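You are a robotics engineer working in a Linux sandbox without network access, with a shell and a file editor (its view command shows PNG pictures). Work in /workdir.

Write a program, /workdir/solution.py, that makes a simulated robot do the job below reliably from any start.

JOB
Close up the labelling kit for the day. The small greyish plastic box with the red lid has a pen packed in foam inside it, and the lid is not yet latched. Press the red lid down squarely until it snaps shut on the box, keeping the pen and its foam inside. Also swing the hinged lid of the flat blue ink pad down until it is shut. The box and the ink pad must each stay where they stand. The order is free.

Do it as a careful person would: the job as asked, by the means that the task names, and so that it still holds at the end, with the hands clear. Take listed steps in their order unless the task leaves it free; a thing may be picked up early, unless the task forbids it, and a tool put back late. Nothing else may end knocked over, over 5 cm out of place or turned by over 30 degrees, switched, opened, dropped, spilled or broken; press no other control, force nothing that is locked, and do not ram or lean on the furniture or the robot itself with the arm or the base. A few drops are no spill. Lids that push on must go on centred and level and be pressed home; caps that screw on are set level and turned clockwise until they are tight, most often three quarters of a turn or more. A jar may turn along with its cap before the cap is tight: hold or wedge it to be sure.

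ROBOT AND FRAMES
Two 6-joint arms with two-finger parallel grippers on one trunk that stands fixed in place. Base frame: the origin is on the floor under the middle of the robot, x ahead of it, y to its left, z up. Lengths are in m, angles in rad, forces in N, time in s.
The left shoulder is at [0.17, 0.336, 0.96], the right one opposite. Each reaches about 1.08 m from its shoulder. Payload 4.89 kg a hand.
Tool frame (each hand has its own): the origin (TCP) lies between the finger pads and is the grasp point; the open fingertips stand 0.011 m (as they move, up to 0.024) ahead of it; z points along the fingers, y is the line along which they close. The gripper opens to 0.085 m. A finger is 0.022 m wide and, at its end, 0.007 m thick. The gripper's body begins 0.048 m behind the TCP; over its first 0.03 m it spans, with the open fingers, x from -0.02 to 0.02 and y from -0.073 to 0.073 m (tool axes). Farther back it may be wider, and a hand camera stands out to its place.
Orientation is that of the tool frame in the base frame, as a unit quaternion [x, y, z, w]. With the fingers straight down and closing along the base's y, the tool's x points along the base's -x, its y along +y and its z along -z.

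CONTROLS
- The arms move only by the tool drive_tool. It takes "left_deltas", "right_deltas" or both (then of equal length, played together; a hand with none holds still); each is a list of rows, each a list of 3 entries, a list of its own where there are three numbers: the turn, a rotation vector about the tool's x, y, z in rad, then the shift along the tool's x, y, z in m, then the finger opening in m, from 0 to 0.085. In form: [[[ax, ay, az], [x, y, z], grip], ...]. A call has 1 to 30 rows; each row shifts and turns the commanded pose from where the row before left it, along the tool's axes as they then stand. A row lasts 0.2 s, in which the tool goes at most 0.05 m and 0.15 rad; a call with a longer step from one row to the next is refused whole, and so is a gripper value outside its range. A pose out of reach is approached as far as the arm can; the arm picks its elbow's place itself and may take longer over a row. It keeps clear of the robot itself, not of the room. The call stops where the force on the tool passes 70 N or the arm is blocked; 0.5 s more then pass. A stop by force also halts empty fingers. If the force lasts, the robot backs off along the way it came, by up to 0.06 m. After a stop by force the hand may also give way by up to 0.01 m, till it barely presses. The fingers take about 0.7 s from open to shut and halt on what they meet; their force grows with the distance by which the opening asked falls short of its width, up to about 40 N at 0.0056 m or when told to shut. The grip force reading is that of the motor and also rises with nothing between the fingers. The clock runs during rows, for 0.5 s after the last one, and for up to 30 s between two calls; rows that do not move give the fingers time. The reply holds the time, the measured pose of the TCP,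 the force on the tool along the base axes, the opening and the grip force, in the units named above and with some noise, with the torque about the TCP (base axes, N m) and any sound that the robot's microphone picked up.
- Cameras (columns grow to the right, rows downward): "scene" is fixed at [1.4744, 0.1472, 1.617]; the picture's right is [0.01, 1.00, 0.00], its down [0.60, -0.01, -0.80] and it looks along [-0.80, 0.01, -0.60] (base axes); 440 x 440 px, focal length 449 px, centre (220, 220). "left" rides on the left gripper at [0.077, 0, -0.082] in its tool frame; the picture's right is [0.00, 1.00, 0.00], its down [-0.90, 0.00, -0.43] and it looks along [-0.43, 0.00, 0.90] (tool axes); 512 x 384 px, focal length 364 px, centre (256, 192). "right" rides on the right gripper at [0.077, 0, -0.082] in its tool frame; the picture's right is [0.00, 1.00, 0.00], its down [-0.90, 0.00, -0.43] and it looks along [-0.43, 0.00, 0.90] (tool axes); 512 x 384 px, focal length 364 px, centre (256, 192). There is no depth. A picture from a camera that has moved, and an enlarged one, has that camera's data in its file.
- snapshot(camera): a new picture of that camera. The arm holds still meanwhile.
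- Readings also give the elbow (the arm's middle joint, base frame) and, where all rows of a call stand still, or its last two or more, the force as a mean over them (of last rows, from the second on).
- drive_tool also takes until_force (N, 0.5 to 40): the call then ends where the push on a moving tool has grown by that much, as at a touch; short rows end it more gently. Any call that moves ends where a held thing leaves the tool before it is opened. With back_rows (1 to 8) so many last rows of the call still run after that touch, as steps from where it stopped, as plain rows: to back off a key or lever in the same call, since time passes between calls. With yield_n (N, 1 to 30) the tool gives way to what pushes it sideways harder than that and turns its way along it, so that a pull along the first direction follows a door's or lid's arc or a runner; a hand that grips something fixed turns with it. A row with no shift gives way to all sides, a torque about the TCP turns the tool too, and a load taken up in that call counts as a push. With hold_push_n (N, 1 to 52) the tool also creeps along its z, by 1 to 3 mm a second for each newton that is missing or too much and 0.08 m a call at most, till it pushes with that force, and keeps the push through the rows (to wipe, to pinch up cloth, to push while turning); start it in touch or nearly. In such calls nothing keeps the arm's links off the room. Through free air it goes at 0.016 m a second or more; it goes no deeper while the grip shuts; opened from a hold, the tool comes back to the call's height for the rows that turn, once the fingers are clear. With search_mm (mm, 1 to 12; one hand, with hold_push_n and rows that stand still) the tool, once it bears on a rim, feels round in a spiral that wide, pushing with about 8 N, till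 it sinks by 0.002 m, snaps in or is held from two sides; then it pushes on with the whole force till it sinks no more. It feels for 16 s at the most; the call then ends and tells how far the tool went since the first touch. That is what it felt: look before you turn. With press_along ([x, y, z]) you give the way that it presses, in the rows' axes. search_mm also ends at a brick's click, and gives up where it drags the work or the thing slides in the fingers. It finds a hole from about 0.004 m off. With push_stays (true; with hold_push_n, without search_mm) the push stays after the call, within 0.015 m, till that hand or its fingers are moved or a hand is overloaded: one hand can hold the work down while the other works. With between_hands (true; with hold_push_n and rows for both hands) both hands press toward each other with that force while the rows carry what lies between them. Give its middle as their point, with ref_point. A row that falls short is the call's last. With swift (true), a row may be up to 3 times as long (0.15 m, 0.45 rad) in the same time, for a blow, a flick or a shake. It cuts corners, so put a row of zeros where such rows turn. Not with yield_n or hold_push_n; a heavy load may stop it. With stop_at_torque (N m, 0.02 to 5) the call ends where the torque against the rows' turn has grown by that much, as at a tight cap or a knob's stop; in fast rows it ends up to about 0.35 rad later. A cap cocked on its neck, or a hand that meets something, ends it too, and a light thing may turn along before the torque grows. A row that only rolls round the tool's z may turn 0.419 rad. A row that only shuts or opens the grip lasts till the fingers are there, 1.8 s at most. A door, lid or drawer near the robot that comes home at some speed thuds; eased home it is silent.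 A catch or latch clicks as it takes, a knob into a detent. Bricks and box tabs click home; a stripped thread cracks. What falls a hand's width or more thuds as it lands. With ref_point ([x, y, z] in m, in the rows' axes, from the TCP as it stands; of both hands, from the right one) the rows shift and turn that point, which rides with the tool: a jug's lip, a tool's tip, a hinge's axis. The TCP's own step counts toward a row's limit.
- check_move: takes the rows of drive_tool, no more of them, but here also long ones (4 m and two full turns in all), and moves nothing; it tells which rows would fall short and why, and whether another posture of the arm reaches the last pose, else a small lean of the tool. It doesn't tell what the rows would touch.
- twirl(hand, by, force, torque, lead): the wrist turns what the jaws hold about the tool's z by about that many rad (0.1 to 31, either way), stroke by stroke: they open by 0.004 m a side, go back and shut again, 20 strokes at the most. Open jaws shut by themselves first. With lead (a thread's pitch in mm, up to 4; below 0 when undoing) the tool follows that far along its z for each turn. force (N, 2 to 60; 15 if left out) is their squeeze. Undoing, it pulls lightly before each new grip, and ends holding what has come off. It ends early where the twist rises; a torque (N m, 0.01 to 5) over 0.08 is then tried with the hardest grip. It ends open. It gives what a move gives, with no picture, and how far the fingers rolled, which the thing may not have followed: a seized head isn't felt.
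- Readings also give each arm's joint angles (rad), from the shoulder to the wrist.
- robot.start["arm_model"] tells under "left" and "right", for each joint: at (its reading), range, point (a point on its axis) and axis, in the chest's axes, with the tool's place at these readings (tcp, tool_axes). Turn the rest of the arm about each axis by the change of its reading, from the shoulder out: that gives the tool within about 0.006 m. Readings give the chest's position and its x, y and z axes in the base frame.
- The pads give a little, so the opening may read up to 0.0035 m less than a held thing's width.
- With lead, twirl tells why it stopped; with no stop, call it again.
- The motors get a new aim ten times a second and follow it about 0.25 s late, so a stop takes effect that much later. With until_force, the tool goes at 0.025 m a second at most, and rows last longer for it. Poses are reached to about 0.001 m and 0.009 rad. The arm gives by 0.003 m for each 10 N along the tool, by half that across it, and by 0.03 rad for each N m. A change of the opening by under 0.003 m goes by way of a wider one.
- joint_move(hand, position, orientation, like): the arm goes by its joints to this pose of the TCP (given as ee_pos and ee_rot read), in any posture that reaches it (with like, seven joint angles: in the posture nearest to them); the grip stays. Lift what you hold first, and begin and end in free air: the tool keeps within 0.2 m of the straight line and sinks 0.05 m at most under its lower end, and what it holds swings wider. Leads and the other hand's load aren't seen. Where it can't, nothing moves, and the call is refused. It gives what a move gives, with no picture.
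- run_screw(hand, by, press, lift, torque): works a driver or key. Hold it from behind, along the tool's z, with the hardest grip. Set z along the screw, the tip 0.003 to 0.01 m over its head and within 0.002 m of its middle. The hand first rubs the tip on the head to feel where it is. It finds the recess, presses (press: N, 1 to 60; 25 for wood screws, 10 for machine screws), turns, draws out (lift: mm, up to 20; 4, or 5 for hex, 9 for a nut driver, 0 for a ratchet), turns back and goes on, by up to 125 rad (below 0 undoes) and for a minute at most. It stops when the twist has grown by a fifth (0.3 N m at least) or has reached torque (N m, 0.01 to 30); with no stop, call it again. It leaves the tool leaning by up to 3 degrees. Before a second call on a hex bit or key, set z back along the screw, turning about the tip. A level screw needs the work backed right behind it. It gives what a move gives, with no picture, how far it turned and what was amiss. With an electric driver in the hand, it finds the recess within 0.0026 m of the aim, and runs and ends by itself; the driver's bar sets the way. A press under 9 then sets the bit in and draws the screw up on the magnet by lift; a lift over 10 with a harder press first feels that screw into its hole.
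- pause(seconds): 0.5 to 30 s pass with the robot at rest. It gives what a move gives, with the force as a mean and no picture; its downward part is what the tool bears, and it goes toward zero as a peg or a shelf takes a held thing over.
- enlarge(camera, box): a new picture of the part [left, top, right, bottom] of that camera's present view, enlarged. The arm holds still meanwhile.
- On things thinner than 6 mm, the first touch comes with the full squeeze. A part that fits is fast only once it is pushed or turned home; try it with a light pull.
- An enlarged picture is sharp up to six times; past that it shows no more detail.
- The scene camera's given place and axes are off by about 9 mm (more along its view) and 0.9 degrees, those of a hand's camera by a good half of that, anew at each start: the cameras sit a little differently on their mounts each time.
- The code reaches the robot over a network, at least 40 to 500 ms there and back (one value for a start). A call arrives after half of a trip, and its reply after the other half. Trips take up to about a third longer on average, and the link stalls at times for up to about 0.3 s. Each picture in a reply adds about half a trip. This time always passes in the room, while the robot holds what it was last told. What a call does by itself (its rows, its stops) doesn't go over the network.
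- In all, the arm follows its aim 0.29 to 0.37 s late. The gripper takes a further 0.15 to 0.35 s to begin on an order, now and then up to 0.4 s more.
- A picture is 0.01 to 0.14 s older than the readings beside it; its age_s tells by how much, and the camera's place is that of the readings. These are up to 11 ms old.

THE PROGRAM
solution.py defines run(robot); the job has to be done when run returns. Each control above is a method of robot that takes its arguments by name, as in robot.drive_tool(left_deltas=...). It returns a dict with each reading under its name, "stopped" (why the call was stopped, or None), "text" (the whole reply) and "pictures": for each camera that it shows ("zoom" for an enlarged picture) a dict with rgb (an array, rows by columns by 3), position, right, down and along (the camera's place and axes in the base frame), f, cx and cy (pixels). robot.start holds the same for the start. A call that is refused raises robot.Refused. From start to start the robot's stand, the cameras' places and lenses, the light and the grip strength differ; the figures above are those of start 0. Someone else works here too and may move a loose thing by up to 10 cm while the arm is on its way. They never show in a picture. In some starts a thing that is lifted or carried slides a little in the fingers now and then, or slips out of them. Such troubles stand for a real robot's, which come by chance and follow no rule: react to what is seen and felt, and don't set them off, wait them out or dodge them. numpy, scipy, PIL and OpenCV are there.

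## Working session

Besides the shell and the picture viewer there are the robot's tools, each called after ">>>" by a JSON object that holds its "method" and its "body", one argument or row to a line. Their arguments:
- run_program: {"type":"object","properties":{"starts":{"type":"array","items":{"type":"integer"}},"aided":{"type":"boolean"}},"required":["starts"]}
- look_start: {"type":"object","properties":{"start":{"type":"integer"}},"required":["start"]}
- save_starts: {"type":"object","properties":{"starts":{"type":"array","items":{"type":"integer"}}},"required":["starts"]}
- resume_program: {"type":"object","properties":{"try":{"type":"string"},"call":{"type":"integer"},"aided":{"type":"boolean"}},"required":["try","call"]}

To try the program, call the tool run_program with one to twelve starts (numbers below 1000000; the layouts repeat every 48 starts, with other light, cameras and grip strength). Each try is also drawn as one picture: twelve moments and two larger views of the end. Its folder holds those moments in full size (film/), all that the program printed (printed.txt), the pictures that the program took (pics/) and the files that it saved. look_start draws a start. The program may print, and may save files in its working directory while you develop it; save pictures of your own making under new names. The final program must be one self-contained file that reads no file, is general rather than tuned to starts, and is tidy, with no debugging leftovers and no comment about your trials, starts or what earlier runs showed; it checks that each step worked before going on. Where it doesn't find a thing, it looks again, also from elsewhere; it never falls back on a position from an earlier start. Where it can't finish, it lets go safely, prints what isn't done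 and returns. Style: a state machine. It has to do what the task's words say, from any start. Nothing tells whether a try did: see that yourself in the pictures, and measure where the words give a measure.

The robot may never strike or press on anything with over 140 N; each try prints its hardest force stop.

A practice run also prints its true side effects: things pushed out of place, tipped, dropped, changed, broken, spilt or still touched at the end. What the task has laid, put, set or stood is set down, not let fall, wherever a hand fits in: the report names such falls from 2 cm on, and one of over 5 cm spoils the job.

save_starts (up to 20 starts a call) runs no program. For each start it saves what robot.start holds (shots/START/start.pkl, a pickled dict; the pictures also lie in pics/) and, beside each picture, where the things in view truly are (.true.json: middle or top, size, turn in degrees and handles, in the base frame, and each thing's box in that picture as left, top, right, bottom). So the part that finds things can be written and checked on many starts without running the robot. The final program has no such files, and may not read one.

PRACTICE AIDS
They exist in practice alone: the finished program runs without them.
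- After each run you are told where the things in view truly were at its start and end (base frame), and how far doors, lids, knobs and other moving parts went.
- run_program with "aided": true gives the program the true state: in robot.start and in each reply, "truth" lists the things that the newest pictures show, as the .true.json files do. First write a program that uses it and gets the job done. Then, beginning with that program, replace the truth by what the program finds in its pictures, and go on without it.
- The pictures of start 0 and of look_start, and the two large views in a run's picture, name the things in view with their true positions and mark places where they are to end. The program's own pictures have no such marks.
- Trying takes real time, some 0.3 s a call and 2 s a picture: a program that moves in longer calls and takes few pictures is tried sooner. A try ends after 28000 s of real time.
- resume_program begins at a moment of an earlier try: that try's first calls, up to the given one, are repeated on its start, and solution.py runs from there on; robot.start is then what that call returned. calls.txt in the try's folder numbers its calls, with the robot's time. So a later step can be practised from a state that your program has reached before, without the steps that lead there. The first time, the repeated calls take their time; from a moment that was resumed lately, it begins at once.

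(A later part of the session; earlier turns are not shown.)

```bash
cd /workdir && mkdir -p dev && cat > dev/sheet.py <<'E'
import pickle,json,sys,numpy as np
from PIL import Image,ImageDraw
ss=[int(a) for a in sys.argv[2:]]
W=Image.new('RGB',(440*4,440*((len(ss)+3)//4)))
for i,s in enumerate(ss):
    d=pickle.load(open(f'shots/{s}/start.pkl','rb'))
    im=Image.fromarray(d['pictures']['scene']['rgb']); ImageDraw.Draw(im).text((5,5),str(s),fill=(255,255,0))
    W.paste(im,(440*(i%4),440*(i//4)))
    t=json.load(open(f'shots/{s}/pics/000_scene.true.json'))
    print(s,d['left_ee_pos'],d['right_ee_pos'],d['chest position'],d['pictures']['scene']['position'],d['pictures']['scene']['along'])
    for th in t['things']: print('    ',{k:v for k,v in th.items() if k not in('moves','shut_open')})
W.save(sys.argv[1])
E
python3 dev/sheet.py dev/s1.png 0 1 2 3 4 5 6 7 8 9 10 11; python3 dev/sheet.py dev/s2.png 12 13 14 15 16 17 18 19 20 21 22 23;  python3 dev/sheet.py dev/s3.png 24 25 26 27 28 29 30 31 32 33 34 35
```

```text
0 [0.3811, 0.6194, 1.154] [0.5092, -0.2341, 1.2261] [0.0001, -0.0, 0.9602] [1.4744 0.1472 1.617 ] [-0.7965  0.0103 -0.6045]
     {'name': 'food box', 'centre': [0.92, 0.2, 0.931], 'size': [0.162, 0.09, 0.061], 'yaw': -90.0, 'tilt': 1, 'foot_top_z': [0.9, 0.962], 'box': [198, 342, 275, 355]}
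     {'name': 'ink pad lid', 'centre': [0.876, -0.12, 0.943], 'handles': [[0.882, -0.12, 0.978]], 'axis': [0.0, 1.0, 0.0], 'pivot': [0.86, -0.12, 0.908], 'now': 105.1, 'box': [41, 299, 105, 320]}
1 [0.4555, 0.1321, 1.2066] [0.4909, -0.2704, 1.2276] [-0.0001, 0.0, 0.9601] [0.6853 0.4563 1.644 ] [-0.0766 -0.6509 -0.7553]
     {'name': 'food box', 'centre': [0.82, 0.1, 0.931], 'size': [0.162, 0.09, 0.061], 'yaw': -90.0, 'tilt': 1, 'foot_top_z': [0.9, 0.962], 'box': [92, 413, 130, 428]}
     {'name': 'ink pad lid', 'centre': [0.776, -0.22, 0.943], 'handles': [[0.782, -0.22, 0.978]], 'axis': [0.0, 1.0, 0.0], 'pivot': [0.76, -0.22, 0.908], 'now': 105.1, 'box': [122, 176, 141, 242]}
     {'name': 'ink pad', 'centre': [0.724, -0.22, 0.907], 'size': [0.108, 0.076, 0.014], 'yaw': -90.0, 'tilt': 0, 'foot_top_z': [0.9, 0.914], 'box': [140, 197, 180, 243]}
     {'name': 'lid', 'centre': [0.819, 0.1, 0.959], 'size': [0.17, 0.098, 0.017], 'yaw': -90.0, 'tilt': 1, 'foot_top_z': [0.95, 0.968], 'box': [62, 310, 135, 429]}
2 [0.5251, 0.1962, 1.1513] [0.5216, -0.2051, 1.1595] [-0.0, -0.0, 0.96] [0.7559 0.5184 1.6621] [-0.0771 -0.5973 -0.7983]
     {'name': 'food box', 'centre': [0.87, 0.2, 0.931], 'size': [0.162, 0.09, 0.061], 'yaw': -90.0, 'tilt': 1, 'foot_top_z': [0.9, 0.962]}
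     {'name': 'ink pad lid', 'centre': [0.826, -0.12, 0.943], 'handles': [[0.832, -0.12, 0.978]], 'axis': [0.0, 1.0, 0.0], 'pivot': [0.81, -0.12, 0.908], 'now': 105.1, 'box': [145, 153, 165, 221]}
     {'name': 'ink pad', 'centre': [0.774, -0.12, 0.907], 'size': [0.108, 0.076, 0.014], 'yaw': -90.0, 'tilt': 0, 'foot_top_z': [0.9, 0.914], 'box': [163, 174, 206, 223]}
     {'name': 'lid', 'centre': [0.869, 0.2, 0.959], 'size': [0.17, 0.098, 0.017], 'yaw': -90.0, 'tilt': 1, 'foot_top_z': [0.95, 0.968], 'box': [95, 294, 167, 414]}
     {'name': 'pen', 'centre': [0.87, 0.2, 0.911], 'size': [0.142, 0.012, 0.01], 'yaw': -90.0, 'tilt': 1, 'foot_top_z': [0.906, 0.916]}
3 [0.4564, 0.1287, 1.2229] [0.4997, -0.2542, 1.1514] [0.0001, 0.0001, 0.9601] [0.8465 0.3925 1.703 ] [-0.2483 -0.476  -0.8436]
     {'name': 'food box', 'centre': [0.87, 0.15, 0.931], 'size': [0.162, 0.09, 0.061], 'yaw': -90.0, 'tilt': 1, 'foot_top_z': [0.9, 0.962]}
     {'name': 'ink pad lid', 'centre': [0.826, -0.17, 0.943], 'handles': [[0.832, -0.17, 0.978]], 'axis': [0.0, 1.0, 0.0], 'pivot': [0.81, -0.17, 0.908], 'now': 105.1, 'box': [75, 181, 113, 240]}
     {'name': 'ink pad', 'centre': [0.774, -0.17, 0.907], 'size': [0.108, 0.076, 0.014], 'yaw': -90.0, 'tilt': 0, 'foot_top_z': [0.9, 0.914], 'box': [97, 185, 149, 240]}
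4 [0.4511, 0.1465, 1.2059] [0.499, -0.2554, 1.2273] [0.0001, -0.0, 0.9599] [0.5126 0.4017 1.7081] [ 0.2152 -0.5439 -0.8111]
     {'name': 'food box', 'centre': [0.82, 0.15, 0.931], 'size': [0.162, 0.09, 0.061], 'yaw': -90.0, 'tilt': 1, 'foot_top_z': [0.9, 0.962], 'box': [85, 319, 138, 390]}
     {'name': 'ink pad lid', 'centre': [0.776, -0.17, 0.943], 'handles': [[0.782, -0.17, 0.978]], 'axis': [0.0, 1.0, 0.0], 'pivot': [0.76, -0.17, 0.908], 'now': 105.1, 'box': [188, 158, 224, 227]}
     {'name': 'ink pad', 'centre': [0.724, -0.17, 0.907], 'size': [0.108, 0.076, 0.014], 'yaw': -90.0, 'tilt': 0, 'foot_top_z': [0.9, 0.914], 'box': [204, 186, 260, 242]}
     {'name': 'lid', 'centre': [0.819, 0.15, 0.959], 'size': [0.17, 0.098, 0.017], 'yaw': -90.0, 'tilt': 1, 'foot_top_z': [0.95, 0.968], 'box': [43, 276, 144, 391]}
5 [0.4557, 0.1318, 1.2206] [0.519, -0.2118, 1.1613] [0.0, -0.0001, 0.9598] [0.8251 0.6565 1.4492] [-0.1815 -0.8206 -0.5419]
     {'name': 'food box', 'centre': [0.92, 0.15, 0.931], 'size': [0.162, 0.09, 0.061], 'yaw': -90.0, 'tilt': 1, 'foot_top_z': [0.9, 0.962], 'box': [62, 361, 117, 388]}
     {'name': 'ink pad lid', 'centre': [0.876, -0.17, 0.943], 'handles': [[0.882, -0.17, 0.978]], 'axis': [0.0, 1.0, 0.0], 'pivot': [0.86, -0.17, 0.908], 'now': 105.1, 'box': [108, 187, 125, 241]}
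     {'name': 'ink pad', 'centre': [0.824, -0.17, 0.907], 'size': [0.108, 0.076, 0.014], 'yaw': -90.0, 'tilt': 0, 'foot_top_z': [0.9, 0.914], 'box': [124, 210, 162, 244]}
6 [0.5216, 0.2054, 1.1924] [0.5226, -0.2029, 1.2084] [-0.0001, -0.0001, 0.9602] [0.745  0.5702 1.6707] [-0.0262 -0.6506 -0.759 ]
     {'name': 'food box', 'centre': [0.92, 0.2, 0.931], 'size': [0.162, 0.09, 0.061], 'yaw': -90.0, 'tilt': 1, 'foot_top_z': [0.9, 0.962], 'box': [81, 401, 120, 414]}
     {'name': 'ink pad lid', 'centre': [0.876, -0.12, 0.943], 'handles': [[0.882, -0.12, 0.978]], 'axis': [0.0, 1.0, 0.0], 'pivot': [0.86, -0.12, 0.908], 'now': 105.1, 'box': [129, 166, 150, 233]}
     {'name': 'ink pad', 'centre': [0.824, -0.12, 0.907], 'size': [0.108, 0.076, 0.014], 'yaw': -90.0, 'tilt': 0, 'foot_top_z': [0.9, 0.914], 'box': [148, 190, 187, 235]}
7 [0.4604, 0.1141, 1.1718] [0.4323, -0.1941, 1.239] [0.0, -0.0001, 0.96] [0.737  0.6171 1.4824] [-0.1359 -0.8241 -0.5499]
     {'name': 'food box', 'centre': [0.82, 0.1, 0.931], 'size': [0.162, 0.09, 0.061], 'yaw': -90.0, 'tilt': 1, 'foot_top_z': [0.9, 0.962], 'box': [54, 407, 118, 435]}
     {'name': 'ink pad lid', 'centre': [0.776, -0.22, 0.943], 'handles': [[0.782, -0.22, 0.978]], 'axis': [0.0, 1.0, 0.0], 'pivot': [0.76, -0.22, 0.908], 'now': 105.1, 'box': [106, 189, 126, 257]}
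     {'name': 'lid', 'centre': [0.819, 0.1, 0.959], 'size': [0.17, 0.098, 0.017], 'yaw': -90.0, 'tilt': 1, 'foot_top_z': [0.95, 0.968], 'box': [38, 305, 125, 426]}
     {'name': 'ink pad', 'centre': [0.724, -0.22, 0.907], 'size': [0.108, 0.076, 0.014], 'yaw': -90.0, 'tilt': 0, 'foot_top_z': [0.9, 0.914], 'box': [125, 217, 171, 259]}
     {'name': 'pen', 'centre': [0.82, 0.1, 0.911], 'size': [0.142, 0.012, 0.01], 'yaw': -90.0, 'tilt': 1, 'foot_top_z': [0.906, 0.916]}
8 [0.561, 0.2009, 1.1574] [0.5103, -0.2318, 1.2198] [0.0002, 0.0001, 0.9601] [ 1.1856 -0.4109  1.5236] [-0.6269  0.5073 -0.5912]
     {'name': 'food box', 'centre': [0.87, 0.2, 0.931], 'size': [0.162, 0.09, 0.061], 'yaw': -90.0, 'tilt': 1, 'foot_top_z': [0.9, 0.962], 'box': [318, 284, 386, 318]}
     {'name': 'ink pad lid', 'centre': [0.826, -0.12, 0.943], 'handles': [[0.832, -0.12, 0.978]], 'axis': [0.0, 1.0, 0.0], 'pivot': [0.81, -0.12, 0.908], 'now': 105.1, 'box': [181, 319, 243, 374]}
     {'name': 'lid', 'centre': [0.869, 0.2, 0.959], 'size': [0.17, 0.098, 0.017], 'yaw': -90.0, 'tilt': 1, 'foot_top_z': [0.95, 0.968], 'box': [314, 247, 398, 307]}
     {'name': 'pen', 'centre': [0.87, 0.2, 0.911], 'size': [0.142, 0.012, 0.01], 'yaw': -90.0, 'tilt': 1, 'foot_top_z': [0.906, 0.916]}
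     {'name': 'ink pad', 'centre': [0.774, -0.12, 0.907], 'size': [0.108, 0.076, 0.014], 'yaw': -90.0, 'tilt': 0, 'foot_top_z': [0.9, 0.914], 'box': [158, 315, 221, 373]}
     {'name': 'sponge', 'centre': [0.93, 0.165, 0.917], 'corners': [[0.96, 0.12, 0.905], [0.96, 0.21, 0.905], [0.899, 0.209, 0.929], [0.9, 0.12, 0.929]], 'top_z': 0.934, 'box': [338, 293, 397, 343]}
9 [0.512, 0.2286, 1.2074] [0.4896, -0.2727, 1.2376] [-0.0002, 0.0, 0.9601] [0.6967 0.5159 1.6815] [-0.0146 -0.6571 -0.7536]
     {'name': 'food box', 'centre': [0.87, 0.15, 0.931], 'size': [0.162, 0.09, 0.061], 'yaw': -90.0, 'tilt': 1, 'foot_top_z': [0.9, 0.962], 'box': [119, 396, 132, 407]}
     {'name': 'ink pad lid', 'centre': [0.826, -0.17, 0.943], 'handles': [[0.832, -0.17, 0.978]], 'axis': [0.0, 1.0, 0.0], 'pivot': [0.81, -0.17, 0.908], 'now': 105.1, 'box': [145, 173, 166, 236]}
     {'name': 'lid', 'centre': [0.869, 0.15, 0.959], 'size': [0.17, 0.098, 0.017], 'yaw': -90.0, 'tilt': 1, 'foot_top_z': [0.95, 0.968], 'box': [70, 299, 144, 407]}
     {'name': 'ink pad', 'centre': [0.774, -0.17, 0.907], 'size': [0.108, 0.076, 0.014], 'yaw': -90.0, 'tilt': 0, 'foot_top_z': [0.9, 0.914], 'box': [162, 196, 201, 238]}
10 [0.4577, 0.1241, 1.1996] [0.4842, -0.2822, 1.1384] [0.0002, 0.0001, 0.9601] [0.7813 0.5438 1.566 ] [-0.2037 -0.6812 -0.7032]
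     {'name': 'food box', 'centre': [0.82, 0.15, 0.931], 'size': [0.162, 0.09, 0.061], 'yaw': -90.0, 'tilt': 1, 'foot_top_z': [0.9, 0.962], 'box': [104, 401, 157, 423]}
     {'name': 'ink pad lid', 'centre': [0.776, -0.17, 0.943], 'handles': [[0.782, -0.17, 0.978]], 'axis': [0.0, 1.0, 0.0], 'pivot': [0.76, -0.17, 0.908], 'now': 105.1, 'box': [105, 160, 134, 228]}
     {'name': 'ink pad', 'centre': [0.724, -0.17, 0.907], 'size': [0.108, 0.076, 0.014], 'yaw': -90.0, 'tilt': 0, 'foot_top_z': [0.9, 0.914], 'box': [126, 180, 176, 230]}
     {'name': 'lid', 'centre': [0.819, 0.15, 0.959], 'size': [0.17, 0.098, 0.017], 'yaw': -90.0, 'tilt': 1, 'foot_top_z': [0.95, 0.968], 'box': [76, 292, 165, 420]}
11 [0.5483, 0.2464, 1.1719] [0.4903, -0.2718, 1.2134] [0.0002, -0.0, 0.96] [0.8795 0.6205 1.5729] [-0.2327 -0.7364 -0.6352]
     {'name': 'food box', 'centre': [0.92, 0.15, 0.931], 'size': [0.162, 0.09, 0.061], 'yaw': -90.0, 'tilt': 1, 'foot_top_z': [0.9, 0.962], 'box': [62, 411, 116, 434]}
     {'name': 'ink pad lid', 'centre': [0.876, -0.17, 0.943], 'handles': [[0.882, -0.17, 0.978]], 'axis': [0.0, 1.0, 0.0], 'pivot': [0.86, -0.17, 0.908], 'now': 105.1, 'box': [78, 193, 103, 256]}
     {'name': 'lid', 'centre': [0.919, 0.15, 0.959], 'size': [0.17, 0.098, 0.017], 'yaw': -90.0, 'tilt': 1, 'foot_top_z': [0.95, 0.968], 'box': [42, 312, 123, 430]}
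12 [0.4967, 0.26, 1.2307] [0.5044, -0.2446, 1.2235] [-0.0, 0.0001, 0.96] [ 0.8491 -0.6626  1.5118] [-0.2353  0.8162 -0.5278]
     {'name': 'food box', 'centre': [0.92, 0.2, 0.931], 'size': [0.162, 0.09, 0.061], 'yaw': -90.0, 'tilt': 1, 'foot_top_z': [0.9, 0.962], 'box': [343, 278, 383, 302]}
     {'name': 'ink pad lid', 'centre': [0.876, -0.12, 0.943], 'handles': [[0.882, -0.12, 0.978]], 'axis': [0.0, 1.0, 0.0], 'pivot': [0.86, -0.12, 0.908], 'now': 105.1, 'box': [311, 333, 341, 416]}
13 [0.5385, 0.1552, 1.1798] [0.5056, -0.2419, 1.1578] [-0.0001, -0.0001, 0.9602] [0.7213 0.4058 1.6559] [-0.074  -0.5867 -0.8064]
     {'name': 'food box', 'centre': [0.82, 0.1, 0.931], 'size': [0.162, 0.09, 0.061], 'yaw': -90.0, 'tilt': 1, 'foot_top_z': [0.9, 0.962]}
     {'name': 'ink pad lid', 'centre': [0.776, -0.22, 0.943], 'handles': [[0.782, -0.22, 0.978]], 'axis': [0.0, 1.0, 0.0], 'pivot': [0.76, -0.22, 0.908], 'now': 105.1, 'box': [150, 147, 171, 217]}
     {'name': 'ink pad', 'centre': [0.724, -0.22, 0.907], 'size': [0.108, 0.076, 0.014], 'yaw': -90.0, 'tilt': 0, 'foot_top_z': [0.9, 0.914], 'box': [168, 169, 212, 219]}
     {'name': 'lid', 'centre': [0.819, 0.1, 0.959], 'size': [0.17, 0.098, 0.017], 'yaw': -90.0, 'tilt': 1, 'foot_top_z': [0.95, 0.968], 'box': [100, 293, 175, 417]}
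     {'name': 'pen', 'centre': [0.82, 0.1, 0.911], 'size': [0.142, 0.012, 0.01], 'yaw': -90.0, 'tilt': 1, 'foot_top_z': [0.906, 0.916]}
     {'name': 'sponge', 'centre': [0.88, 0.065, 0.917], 'corners': [[0.91, 0.02, 0.905], [0.91, 0.11, 0.905], [0.849, 0.109, 0.929], [0.85, 0.02, 0.929]], 'top_z': 0.934, 'box': [75, 310, 103, 379]}
14 [0.5927, 0.2718, 1.1626] [0.5177, -0.2155, 1.1759] [0.0001, 0.0002, 0.9601] [1.2289 0.2489 1.5907] [-0.6732 -0.2506 -0.6957]
     {'name': 'food box', 'centre': [0.87, 0.2, 0.931], 'size': [0.162, 0.09, 0.061], 'yaw': -90.0, 'tilt': 1, 'foot_top_z': [0.9, 0.962], 'box': [242, 387, 326, 420]}
     {'name': 'ink pad lid', 'centre': [0.826, -0.12, 0.943], 'handles': [[0.832, -0.12, 0.978]], 'axis': [0.0, 1.0, 0.0], 'pivot': [0.81, -0.12, 0.908], 'now': 105.1, 'box': [52, 255, 129, 298]}
     {'name': 'lid', 'centre': [0.869, 0.2, 0.959], 'size': [0.17, 0.098, 0.017], 'yaw': -90.0, 'tilt': 1, 'foot_top_z': [0.95, 0.968], 'box': [216, 317, 351, 414]}
     {'name': 'ink pad', 'centre': [0.774, -0.12, 0.907], 'size': [0.108, 0.076, 0.014], 'yaw': -90.0, 'tilt': 0, 'foot_top_z': [0.9, 0.914], 'box': [80, 244, 150, 296]}
     {'name': 'sponge', 'centre': [0.93, 0.165, 0.917], 'corners': [[0.96, 0.12, 0.905], [0.96, 0.21, 0.905], [0.899, 0.209, 0.929], [0.9, 0.12, 0.929]], 'top_z': 0.934, 'box': [200, 373, 281, 440]}
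15 [0.4444, 0.1654, 1.2368] [0.5783, -0.2981, 1.1905] [-0.0, -0.0, 0.9601] [ 1.0961 -0.5077  1.5472] [-0.5392  0.5983 -0.5927]
     {'name': 'food box', 'centre': [0.87, 0.15, 0.931], 'size': [0.162, 0.09, 0.061], 'yaw': -90.0, 'tilt': 1, 'foot_top_z': [0.9, 0.962], 'box': [327, 273, 389, 307]}
     {'name': 'ink pad lid', 'centre': [0.826, -0.17, 0.943], 'handles': [[0.832, -0.17, 0.978]], 'axis': [0.0, 1.0, 0.0], 'pivot': [0.81, -0.17, 0.908], 'now': 105.1, 'box': [207, 322, 265, 387]}
     {'name': 'ink pad', 'centre': [0.774, -0.17, 0.907], 'size': [0.108, 0.076, 0.014], 'yaw': -90.0, 'tilt': 0, 'foot_top_z': [0.9, 0.914], 'box': [176, 321, 243, 385]}
16 [0.5225, 0.2033, 1.1828] [0.5841, -0.2717, 1.1369] [-0.0001, -0.0001, 0.96] [0.7284 0.6071 1.491 ] [-0.097  -0.7926 -0.602 ]
     {'name': 'food box', 'centre': [0.82, 0.15, 0.931], 'size': [0.162, 0.09, 0.061], 'yaw': -90.0, 'tilt': 1, 'foot_top_z': [0.9, 0.962], 'box': [58, 404, 120, 429]}
     {'name': 'ink pad lid', 'centre': [0.776, -0.17, 0.943], 'handles': [[0.782, -0.17, 0.978]], 'axis': [0.0, 1.0, 0.0], 'pivot': [0.76, -0.17, 0.908], 'now': 105.1, 'box': [115, 178, 135, 246]}
     {'name': 'ink pad', 'centre': [0.724, -0.17, 0.907], 'size': [0.108, 0.076, 0.014], 'yaw': -90.0, 'tilt': 0, 'foot_top_z': [0.9, 0.914], 'box': [134, 206, 178, 249]}
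     {'name': 'lid', 'centre': [0.819, 0.15, 0.959], 'size': [0.17, 0.098, 0.017], 'yaw': -90.0, 'tilt': 1, 'foot_top_z': [0.95, 0.968], 'box': [41, 298, 128, 421]}
     {'name': 'kitchen scale tare button', 'centre': [0.969, -0.275, 0.919], 'handles': [[0.969, -0.275, 0.921]], 'axis': [0.0, 0.0, -1.0], 'now': -0.0, 'box': [16, 194, 26, 200]}
17 [0.5807, 0.2524, 1.1689] [0.4985, -0.2563, 1.2386] [0.0002, 0.0, 0.9601] [ 0.8526 -0.6202  1.6055] [-0.2284  0.7143 -0.6615]
     {'name': 'food box', 'centre': [0.92, 0.15, 0.931], 'size': [0.162, 0.09, 0.061], 'yaw': -90.0, 'tilt': 1, 'foot_top_z': [0.9, 0.962], 'box': [339, 254, 378, 275]}
     {'name': 'ink pad lid', 'centre': [0.876, -0.17, 0.943], 'handles': [[0.882, -0.17, 0.978]], 'axis': [0.0, 1.0, 0.0], 'pivot': [0.86, -0.17, 0.908], 'now': 105.1, 'box': [303, 320, 334, 397]}
     {'name': 'lid', 'centre': [0.919, 0.15, 0.959], 'size': [0.17, 0.098, 0.017], 'yaw': -90.0, 'tilt': 1, 'foot_top_z': [0.95, 0.968], 'box': [337, 201, 390, 267]}
     {'name': 'pen', 'centre': [0.92, 0.15, 0.911], 'size': [0.142, 0.012, 0.01], 'yaw': -90.0, 'tilt': 1, 'foot_top_z': [0.906, 0.916]}
18 [0.503, 0.2473, 1.1693] [0.5215, -0.2055, 1.138] [0.0, -0.0001, 0.9599] [0.9033 0.5149 1.6651] [-0.2703 -0.5446 -0.794 ]
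     {'name': 'ink pad lid', 'centre': [0.876, -0.12, 0.943], 'handles': [[0.882, -0.12, 0.978]], 'axis': [0.0, 1.0, 0.0], 'pivot': [0.86, -0.12, 0.908], 'now': 105.1, 'box': [61, 176, 98, 234]}
     {'name': 'ink pad', 'centre': [0.824, -0.12, 0.907], 'size': [0.108, 0.076, 0.014], 'yaw': -90.0, 'tilt': 0, 'foot_top_z': [0.9, 0.914], 'box': [84, 184, 134, 234]}
19 [0.4617, 0.1093, 1.1748] [0.5104, -0.2318, 1.2023] [-0.0, 0.0001, 0.9601] [0.6534 0.4855 1.5969] [-0.0066 -0.6948 -0.7192]
     {'name': 'food box', 'centre': [0.82, 0.1, 0.931], 'size': [0.162, 0.09, 0.061], 'yaw': -90.0, 'tilt': 1, 'foot_top_z': [0.9, 0.962], 'box': [84, 408, 131, 424]}
     {'name': 'ink pad lid', 'centre': [0.776, -0.22, 0.943], 'handles': [[0.782, -0.22, 0.978]], 'axis': [0.0, 1.0, 0.0], 'pivot': [0.76, -0.22, 0.908], 'now': 105.1, 'box': [145, 164, 167, 234]}
     {'name': 'ink pad', 'centre': [0.724, -0.22, 0.907], 'size': [0.108, 0.076, 0.014], 'yaw': -90.0, 'tilt': 0, 'foot_top_z': [0.9, 0.914], 'box': [164, 192, 207, 237]}
     {'name': 'lid', 'centre': [0.819, 0.1, 0.959], 'size': [0.17, 0.098, 0.017], 'yaw': -90.0, 'tilt': 1, 'foot_top_z': [0.95, 0.968], 'box': [57, 300, 144, 422]}
     {'name': 'pen', 'centre': [0.82, 0.1, 0.911], 'size': [0.142, 0.012, 0.01], 'yaw': -90.0, 'tilt': 1, 'foot_top_z': [0.906, 0.916]}
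20 [0.5032, 0.2471, 1.1802] [0.5888, -0.2707, 1.1582] [-0.0001, 0.0001, 0.9599] [0.8674 0.4562 1.6914] [-0.2698 -0.4987 -0.8237]
     {'name': 'food box', 'centre': [0.87, 0.2, 0.931], 'size': [0.162, 0.09, 0.061], 'yaw': -90.0, 'tilt': 1, 'foot_top_z': [0.9, 0.962]}
     {'name': 'ink pad lid', 'centre': [0.826, -0.12, 0.943], 'handles': [[0.832, -0.12, 0.978]], 'axis': [0.0, 1.0, 0.0], 'pivot': [0.81, -0.12, 0.908], 'now': 105.1, 'box': [78, 194, 117, 252]}
     {'name': 'ink pad', 'centre': [0.774, -0.12, 0.907], 'size': [0.108, 0.076, 0.014], 'yaw': -90.0, 'tilt': 0, 'foot_top_z': [0.9, 0.914], 'box': [100, 199, 152, 252]}
     {'name': 'lid', 'centre': [0.869, 0.2, 0.959], 'size': [0.17, 0.098, 0.017], 'yaw': -90.0, 'tilt': 1, 'foot_top_z': [0.95, 0.968], 'box': [96, 323, 186, 439]}
21 [0.5267, 0.1916, 1.1389] [0.4358, -0.1874, 1.2462] [0.0001, -0.0, 0.9601] [1.2863 0.295  1.5143] [-0.7426 -0.3776 -0.5531]
     {'name': 'food box', 'centre': [0.87, 0.15, 0.931], 'size': [0.162, 0.09, 0.061], 'yaw': -90.0, 'tilt': 1, 'foot_top_z': [0.9, 0.962], 'box': [201, 422, 240, 440]}
     {'name': 'ink pad lid', 'centre': [0.826, -0.17, 0.943], 'handles': [[0.832, -0.17, 0.978]], 'axis': [0.0, 1.0, 0.0], 'pivot': [0.81, -0.17, 0.908], 'now': 105.1, 'box': [40, 285, 113, 336]}
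     {'name': 'lid', 'centre': [0.869, 0.15, 0.959], 'size': [0.17, 0.098, 0.017], 'yaw': -90.0, 'tilt': 1, 'foot_top_z': [0.95, 0.968], 'box': [188, 357, 333, 440]}
     {'name': 'pen', 'centre': [0.87, 0.15, 0.911], 'size': [0.142, 0.012, 0.01], 'yaw': -90.0, 'tilt': 1, 'foot_top_z': [0.906, 0.916]}
22 [0.5229, 0.2018, 1.1413] [0.5016, -0.2498, 1.1548] [-0.0, -0.0001, 0.9601] [0.7129 0.512  1.6121] [-0.0625 -0.6611 -0.7477]
     {'name': 'food box', 'centre': [0.82, 0.15, 0.931], 'size': [0.162, 0.09, 0.061], 'yaw': -90.0, 'tilt': 1, 'foot_top_z': [0.9, 0.962], 'box': [94, 400, 139, 415]}
     {'name': 'ink pad lid', 'centre': [0.776, -0.17, 0.943], 'handles': [[0.782, -0.17, 0.978]], 'axis': [0.0, 1.0, 0.0], 'pivot': [0.76, -0.17, 0.908], 'now': 105.1, 'box': [136, 156, 155, 225]}
     {'name': 'ink pad', 'centre': [0.724, -0.17, 0.907], 'size': [0.108, 0.076, 0.014], 'yaw': -90.0, 'tilt': 0, 'foot_top_z': [0.9, 0.914], 'box': [155, 181, 197, 227]}
     {'name': 'lid', 'centre': [0.819, 0.15, 0.959], 'size': [0.17, 0.098, 0.017], 'yaw': -90.0, 'tilt': 1, 'foot_top_z': [0.95, 0.968], 'box': [68, 292, 146, 414]}
     {'name': 'pen', 'centre': [0.82, 0.15, 0.911], 'size': [0.142, 0.012, 0.01], 'yaw': -90.0, 'tilt': 1, 'foot_top_z': [0.906, 0.916]}
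     {'name': 'sponge', 'centre': [0.88, 0.115, 0.917], 'corners': [[0.91, 0.07, 0.905], [0.91, 0.16, 0.905], [0.849, 0.159, 0.929], [0.85, 0.07, 0.929]], 'top_z': 0.934, 'box': [45, 309, 77, 378]}
23 [0.448, 0.1559, 1.2315] [0.489, -0.2743, 1.2048] [-0.0001, -0.0001, 0.9599] [0.8873 0.6986 1.957 ] [-0.2014 -0.6004 -0.7739]
     {'name': 'food box', 'centre': [0.92, 0.15, 0.931], 'size': [0.162, 0.09, 0.061], 'yaw': -90.0, 'tilt': 1, 'foot_top_z': [0.9, 0.962], 'box': [95, 378, 131, 392]}
     {'name': 'ink pad lid', 'centre': [0.876, -0.17, 0.943], 'handles': [[0.882, -0.17, 0.978]], 'axis': [0.0, 1.0, 0.0], 'pivot': [0.86, -0.17, 0.908], 'now': 105.1, 'box': [84, 186, 109, 241]}
24 [0.3945, 0.5804, 1.1523] [0.4318, -0.1955, 1.2348] [0.0, -0.0002, 0.9598] [ 0.6623 -0.567   1.6044] [-0.0844  0.6916 -0.7173]
     {'name': 'food box', 'centre': [0.82, 0.1, 0.931], 'size': [0.162, 0.09, 0.061], 'yaw': -90.0, 'tilt': 1, 'foot_top_z': [0.9, 0.962], 'box': [323, 246, 367, 268]}
     {'name': 'ink pad lid', 'centre': [0.776, -0.22, 0.943], 'handles': [[0.782, -0.22, 0.978]], 'axis': [0.0, 1.0, 0.0], 'pivot': [0.76, -0.22, 0.908], 'now': 105.1, 'box': [312, 338, 342, 437]}
     {'name': 'ink pad', 'centre': [0.724, -0.22, 0.907], 'size': [0.108, 0.076, 0.014], 'yaw': -90.0, 'tilt': 0, 'foot_top_z': [0.9, 0.914], 'box': [256, 358, 313, 438]}
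25 [0.4928, 0.267, 1.1972] [0.5365, -0.1628, 1.1601] [-0.0001, -0.0001, 0.9599] [0.8557 0.641  1.5397] [-0.2714 -0.7027 -0.6577]
     {'name': 'food box', 'centre': [0.87, 0.2, 0.931], 'size': [0.162, 0.09, 0.061], 'yaw': -90.0, 'tilt': 1, 'foot_top_z': [0.9, 0.962], 'box': [79, 389, 133, 416]}
     {'name': 'ink pad lid', 'centre': [0.826, -0.12, 0.943], 'handles': [[0.832, -0.12, 0.978]], 'axis': [0.0, 1.0, 0.0], 'pivot': [0.81, -0.12, 0.908], 'now': 105.1, 'box': [69, 174, 100, 237]}
     {'name': 'ink pad', 'centre': [0.774, -0.12, 0.907], 'size': [0.108, 0.076, 0.014], 'yaw': -90.0, 'tilt': 0, 'foot_top_z': [0.9, 0.914], 'box': [90, 192, 140, 238]}
     {'name': 'lid', 'centre': [0.869, 0.2, 0.959], 'size': [0.17, 0.098, 0.017], 'yaw': -90.0, 'tilt': 1, 'foot_top_z': [0.95, 0.968], 'box': [49, 291, 140, 411]}
26 [0.5514, 0.2303, 1.1853] [0.5011, -0.2512, 1.2091] [0.0, -0.0001, 0.96] [ 1.4642 -0.5055  1.7485] [-0.6829  0.4138 -0.602 ]
     {'name': 'food box', 'centre': [0.87, 0.15, 0.931], 'size': [0.162, 0.09, 0.061], 'yaw': -90.0, 'tilt': 1, 'foot_top_z': [0.9, 0.962], 'box': [309, 294, 384, 327]}
     {'name': 'ink pad lid', 'centre': [0.826, -0.17, 0.943], 'handles': [[0.832, -0.17, 0.978]], 'axis': [0.0, 1.0, 0.0], 'pivot': [0.81, -0.17, 0.908], 'now': 105.1, 'box': [161, 319, 221, 367]}
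     {'name': 'lid', 'centre': [0.869, 0.15, 0.959], 'size': [0.17, 0.098, 0.017], 'yaw': -90.0, 'tilt': 1, 'foot_top_z': [0.95, 0.968], 'box': [303, 257, 393, 317]}
     {'name': 'ink pad', 'centre': [0.774, -0.17, 0.907], 'size': [0.108, 0.076, 0.014], 'yaw': -90.0, 'tilt': 0, 'foot_top_z': [0.9, 0.914], 'box': [143, 314, 202, 365]}
27 [0.4525, 0.1418, 1.2358] [0.6074, -0.3178, 1.1472] [0.0002, -0.0, 0.9601] [0.6166 0.5653 1.557 ] [ 0.0368 -0.7428 -0.6685]
     {'name': 'food box', 'centre': [0.82, 0.15, 0.931], 'size': [0.162, 0.09, 0.061], 'yaw': -90.0, 'tilt': 1, 'foot_top_z': [0.9, 0.962], 'box': [51, 391, 104, 414]}
     {'name': 'ink pad lid', 'centre': [0.776, -0.17, 0.943], 'handles': [[0.782, -0.17, 0.978]], 'axis': [0.0, 1.0, 0.0], 'pivot': [0.76, -0.17, 0.908], 'now': 105.1, 'box': [133, 178, 158, 243]}
     {'name': 'ink pad', 'centre': [0.724, -0.17, 0.907], 'size': [0.108, 0.076, 0.014], 'yaw': -90.0, 'tilt': 0, 'foot_top_z': [0.9, 0.914], 'box': [151, 206, 195, 247]}
     {'name': 'kitchen scale tare button', 'centre': [0.969, -0.275, 0.919], 'handles': [[0.969, -0.275, 0.921]], 'axis': [0.0, 0.0, -1.0], 'now': -0.0, 'box': [58, 181, 67, 187]}
28 [0.6062, 0.2593, 1.1436] [0.5445, -0.2609, 1.1937] [-0.0001, 0.0, 0.96] [0.9234 0.6178 1.5433] [-0.2638 -0.7379 -0.6213]
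     {'name': 'food box', 'centre': [0.92, 0.15, 0.931], 'size': [0.162, 0.09, 0.061], 'yaw': -90.0, 'tilt': 1, 'foot_top_z': [0.9, 0.962], 'box': [94, 410, 150, 437]}
     {'name': 'ink pad lid', 'centre': [0.876, -0.17, 0.943], 'handles': [[0.882, -0.17, 0.978]], 'axis': [0.0, 1.0, 0.0], 'pivot': [0.86, -0.17, 0.908], 'now': 105.1, 'box': [88, 190, 118, 254]}
     {'name': 'lid', 'centre': [0.919, 0.15, 0.959], 'size': [0.17, 0.098, 0.017], 'yaw': -90.0, 'tilt': 1, 'foot_top_z': [0.95, 0.968], 'box': [66, 309, 158, 432]}
     {'name': 'pen', 'centre': [0.92, 0.15, 0.911], 'size': [0.142, 0.012, 0.01], 'yaw': -90.0, 'tilt': 1, 'foot_top_z': [0.906, 0.916]}
     {'name': 'ink pad', 'centre': [0.824, -0.17, 0.907], 'size': [0.108, 0.076, 0.014], 'yaw': -90.0, 'tilt': 0, 'foot_top_z': [0.9, 0.914], 'box': [109, 210, 159, 256]}
29 [0.5317, 0.1771, 1.1455] [0.4947, -0.2633, 1.2267] [-0.0001, -0.0001, 0.96] [0.8024 0.5001 1.6769] [-0.1574 -0.6288 -0.7615]
     {'name': 'food box', 'centre': [0.87, 0.15, 0.931], 'size': [0.162, 0.09, 0.061], 'yaw': -90.0, 'tilt': 1, 'foot_top_z': [0.9, 0.962]}
     {'name': 'ink pad lid', 'centre': [0.826, -0.17, 0.943], 'handles': [[0.832, -0.17, 0.978]], 'axis': [0.0, 1.0, 0.0], 'pivot': [0.81, -0.17, 0.908], 'now': 105.1, 'box': [124, 191, 148, 251]}
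     {'name': 'lid', 'centre': [0.869, 0.15, 0.959], 'size': [0.17, 0.098, 0.017], 'yaw': -90.0, 'tilt': 1, 'foot_top_z': [0.95, 0.968], 'box': [96, 316, 168, 430]}
     {'name': 'pen', 'centre': [0.87, 0.15, 0.911], 'size': [0.142, 0.012, 0.01], 'yaw': -90.0, 'tilt': 1, 'foot_top_z': [0.906, 0.916]}
     {'name': 'ink pad', 'centre': [0.774, -0.17, 0.907], 'size': [0.108, 0.076, 0.014], 'yaw': -90.0, 'tilt': 0, 'foot_top_z': [0.9, 0.914], 'box': [141, 206, 184, 252]}
30 [0.5409, 0.1474, 1.1736] [0.505, -0.2428, 1.2162] [0.0001, 0.0003, 0.9599] [0.8051 0.4067 1.6899] [-0.1983 -0.5382 -0.8192]
     {'name': 'food box', 'centre': [0.82, 0.15, 0.931], 'size': [0.162, 0.09, 0.061], 'yaw': -90.0, 'tilt': 1, 'foot_top_z': [0.9, 0.962]}
     {'name': 'ink pad lid', 'centre': [0.776, -0.17, 0.943], 'handles': [[0.782, -0.17, 0.978]], 'axis': [0.0, 1.0, 0.0], 'pivot': [0.76, -0.17, 0.908], 'now': 105.1, 'box': [117, 180, 147, 239]}
     {'name': 'lid', 'centre': [0.819, 0.15, 0.959], 'size': [0.17, 0.098, 0.017], 'yaw': -90.0, 'tilt': 1, 'foot_top_z': [0.95, 0.968], 'box': [114, 309, 194, 423]}
     {'name': 'pen', 'centre': [0.82, 0.15, 0.911], 'size': [0.142, 0.012, 0.01], 'yaw': -90.0, 'tilt': 1, 'foot_top_z': [0.906, 0.916]}
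     {'name': 'ink pad', 'centre': [0.724, -0.17, 0.907], 'size': [0.108, 0.076, 0.014], 'yaw': -90.0, 'tilt': 0, 'foot_top_z': [0.9, 0.914], 'box': [136, 190, 182, 239]}
     {'name': 'sponge', 'centre': [0.88, 0.115, 0.917], 'corners': [[0.91, 0.07, 0.905], [0.91, 0.16, 0.905], [0.849, 0.159, 0.929], [0.85, 0.07, 0.929]], 'top_z': 0.934, 'box': [90, 333, 127, 398]}
31 [0.3653, 0.6114, 1.2302] [0.5074, -0.2383, 1.2241] [-0.0, 0.0, 0.9601] [0.5634 0.9791 1.6527] [ 0.0137 -0.8228 -0.5682]
     {'name': 'food box', 'centre': [0.92, 0.15, 0.931], 'size': [0.162, 0.09, 0.061], 'yaw': -90.0, 'tilt': 1, 'foot_top_z': [0.9, 0.962], 'box': [53, 257, 100, 301]}
     {'name': 'ink pad lid', 'centre': [0.876, -0.17, 0.943], 'handles': [[0.882, -0.17, 0.978]], 'axis': [0.0, 1.0, 0.0], 'pivot': [0.86, -0.17, 0.908], 'now': 105.1, 'box': [113, 173, 132, 214]}
32 [0.4342, 0.1909, 1.2456] [0.5056, -0.2421, 1.1977] [-0.0001, 0.0, 0.96] [0.7191 0.6641 1.4971] [-0.105  -0.8113 -0.5752]
     {'name': 'food box', 'centre': [0.87, 0.15, 0.931], 'size': [0.162, 0.09, 0.061], 'yaw': -90.0, 'tilt': 1, 'foot_top_z': [0.9, 0.962], 'box': [64, 354, 114, 377]}
     {'name': 'ink pad lid', 'centre': [0.826, -0.17, 0.943], 'handles': [[0.832, -0.17, 0.978]], 'axis': [0.0, 1.0, 0.0], 'pivot': [0.81, -0.17, 0.908], 'now': 105.1, 'box': [119, 186, 136, 239]}
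     {'name': 'ink pad', 'centre': [0.774, -0.17, 0.907], 'size': [0.108, 0.076, 0.014], 'yaw': -90.0, 'tilt': 0, 'foot_top_z': [0.9, 0.914], 'box': [135, 209, 169, 242]}
33 [0.4381, 0.1821, 1.2203] [0.5106, -0.3022, 1.1637] [0.0, -0.0, 0.96] [ 1.0837 -0.3256  1.6568] [-0.5829  0.3737 -0.7215]
     {'name': 'food box', 'centre': [0.82, 0.15, 0.931], 'size': [0.162, 0.09, 0.061], 'yaw': -90.0, 'tilt': 1, 'foot_top_z': [0.9, 0.962], 'box': [315, 305, 385, 333]}
     {'name': 'ink pad lid', 'centre': [0.776, -0.17, 0.943], 'handles': [[0.782, -0.17, 0.978]], 'axis': [0.0, 1.0, 0.0], 'pivot': [0.76, -0.17, 0.908], 'now': 105.1, 'box': [171, 338, 230, 383]}
     {'name': 'ink pad', 'centre': [0.724, -0.17, 0.907], 'size': [0.108, 0.076, 0.014], 'yaw': -90.0, 'tilt': 0, 'foot_top_z': [0.9, 0.914], 'box': [152, 320, 218, 380]}
34 [0.5113, 0.2299, 1.2243] [0.4875, -0.2767, 1.2281] [-0.0001, 0.0002, 0.9598] [0.746  0.6081 1.6025] [-0.0592 -0.7482 -0.6609]
     {'name': 'food box', 'centre': [0.92, 0.15, 0.931], 'size': [0.162, 0.09, 0.061], 'yaw': -90.0, 'tilt': 1, 'foot_top_z': [0.9, 0.962], 'box': [79, 393, 125, 413]}
     {'name': 'ink pad lid', 'centre': [0.876, -0.17, 0.943], 'handles': [[0.882, -0.17, 0.978]], 'axis': [0.0, 1.0, 0.0], 'pivot': [0.86, -0.17, 0.908], 'now': 105.1, 'box': [130, 194, 149, 253]}
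35 [0.5354, 0.1656, 1.1738] [0.4901, -0.2723, 1.2424] [0.0001, -0.0001, 0.9599] [0.8205 0.5799 1.5464] [-0.2218 -0.747  -0.6268]
     {'name': 'food box', 'centre': [0.82, 0.15, 0.931], 'size': [0.162, 0.09, 0.061], 'yaw': -90.0, 'tilt': 1, 'foot_top_z': [0.9, 0.962], 'box': [112, 402, 163, 424]}
     {'name': 'ink pad lid', 'centre': [0.776, -0.17, 0.943], 'handles': [[0.782, -0.17, 0.978]], 'axis': [0.0, 1.0, 0.0], 'pivot': [0.76, -0.17, 0.908], 'now': 105.1, 'box': [115, 191, 141, 251]}
     {'name': 'lid', 'centre': [0.819, 0.15, 0.959], 'size': [0.17, 0.098, 0.017], 'yaw': -90.0, 'tilt': 1, 'foot_top_z': [0.95, 0.968], 'box': [89, 304, 171, 420]}
     {'name': 'pen', 'centre': [0.82, 0.15, 0.911], 'size': [0.142, 0.012, 0.01], 'yaw': -90.0, 'tilt': 1, 'foot_top_z': [0.906, 0.916]}
     {'name': 'ink pad', 'centre': [0.724, -0.17, 0.907], 'size': [0.108, 0.076, 0.014], 'yaw': -90.0, 'tilt': 0, 'foot_top_z': [0.9, 0.914], 'box': [133, 210, 178, 253]}
     {'name': 'sponge', 'centre': [0.88, 0.115, 0.917], 'corners': [[0.91, 0.07, 0.905], [0.91, 0.16, 0.905], [0.849, 0.159, 0.929], [0.85, 0.07, 0.929]], 'top_z': 0.934, 'box': [62, 330, 97, 399]}
```

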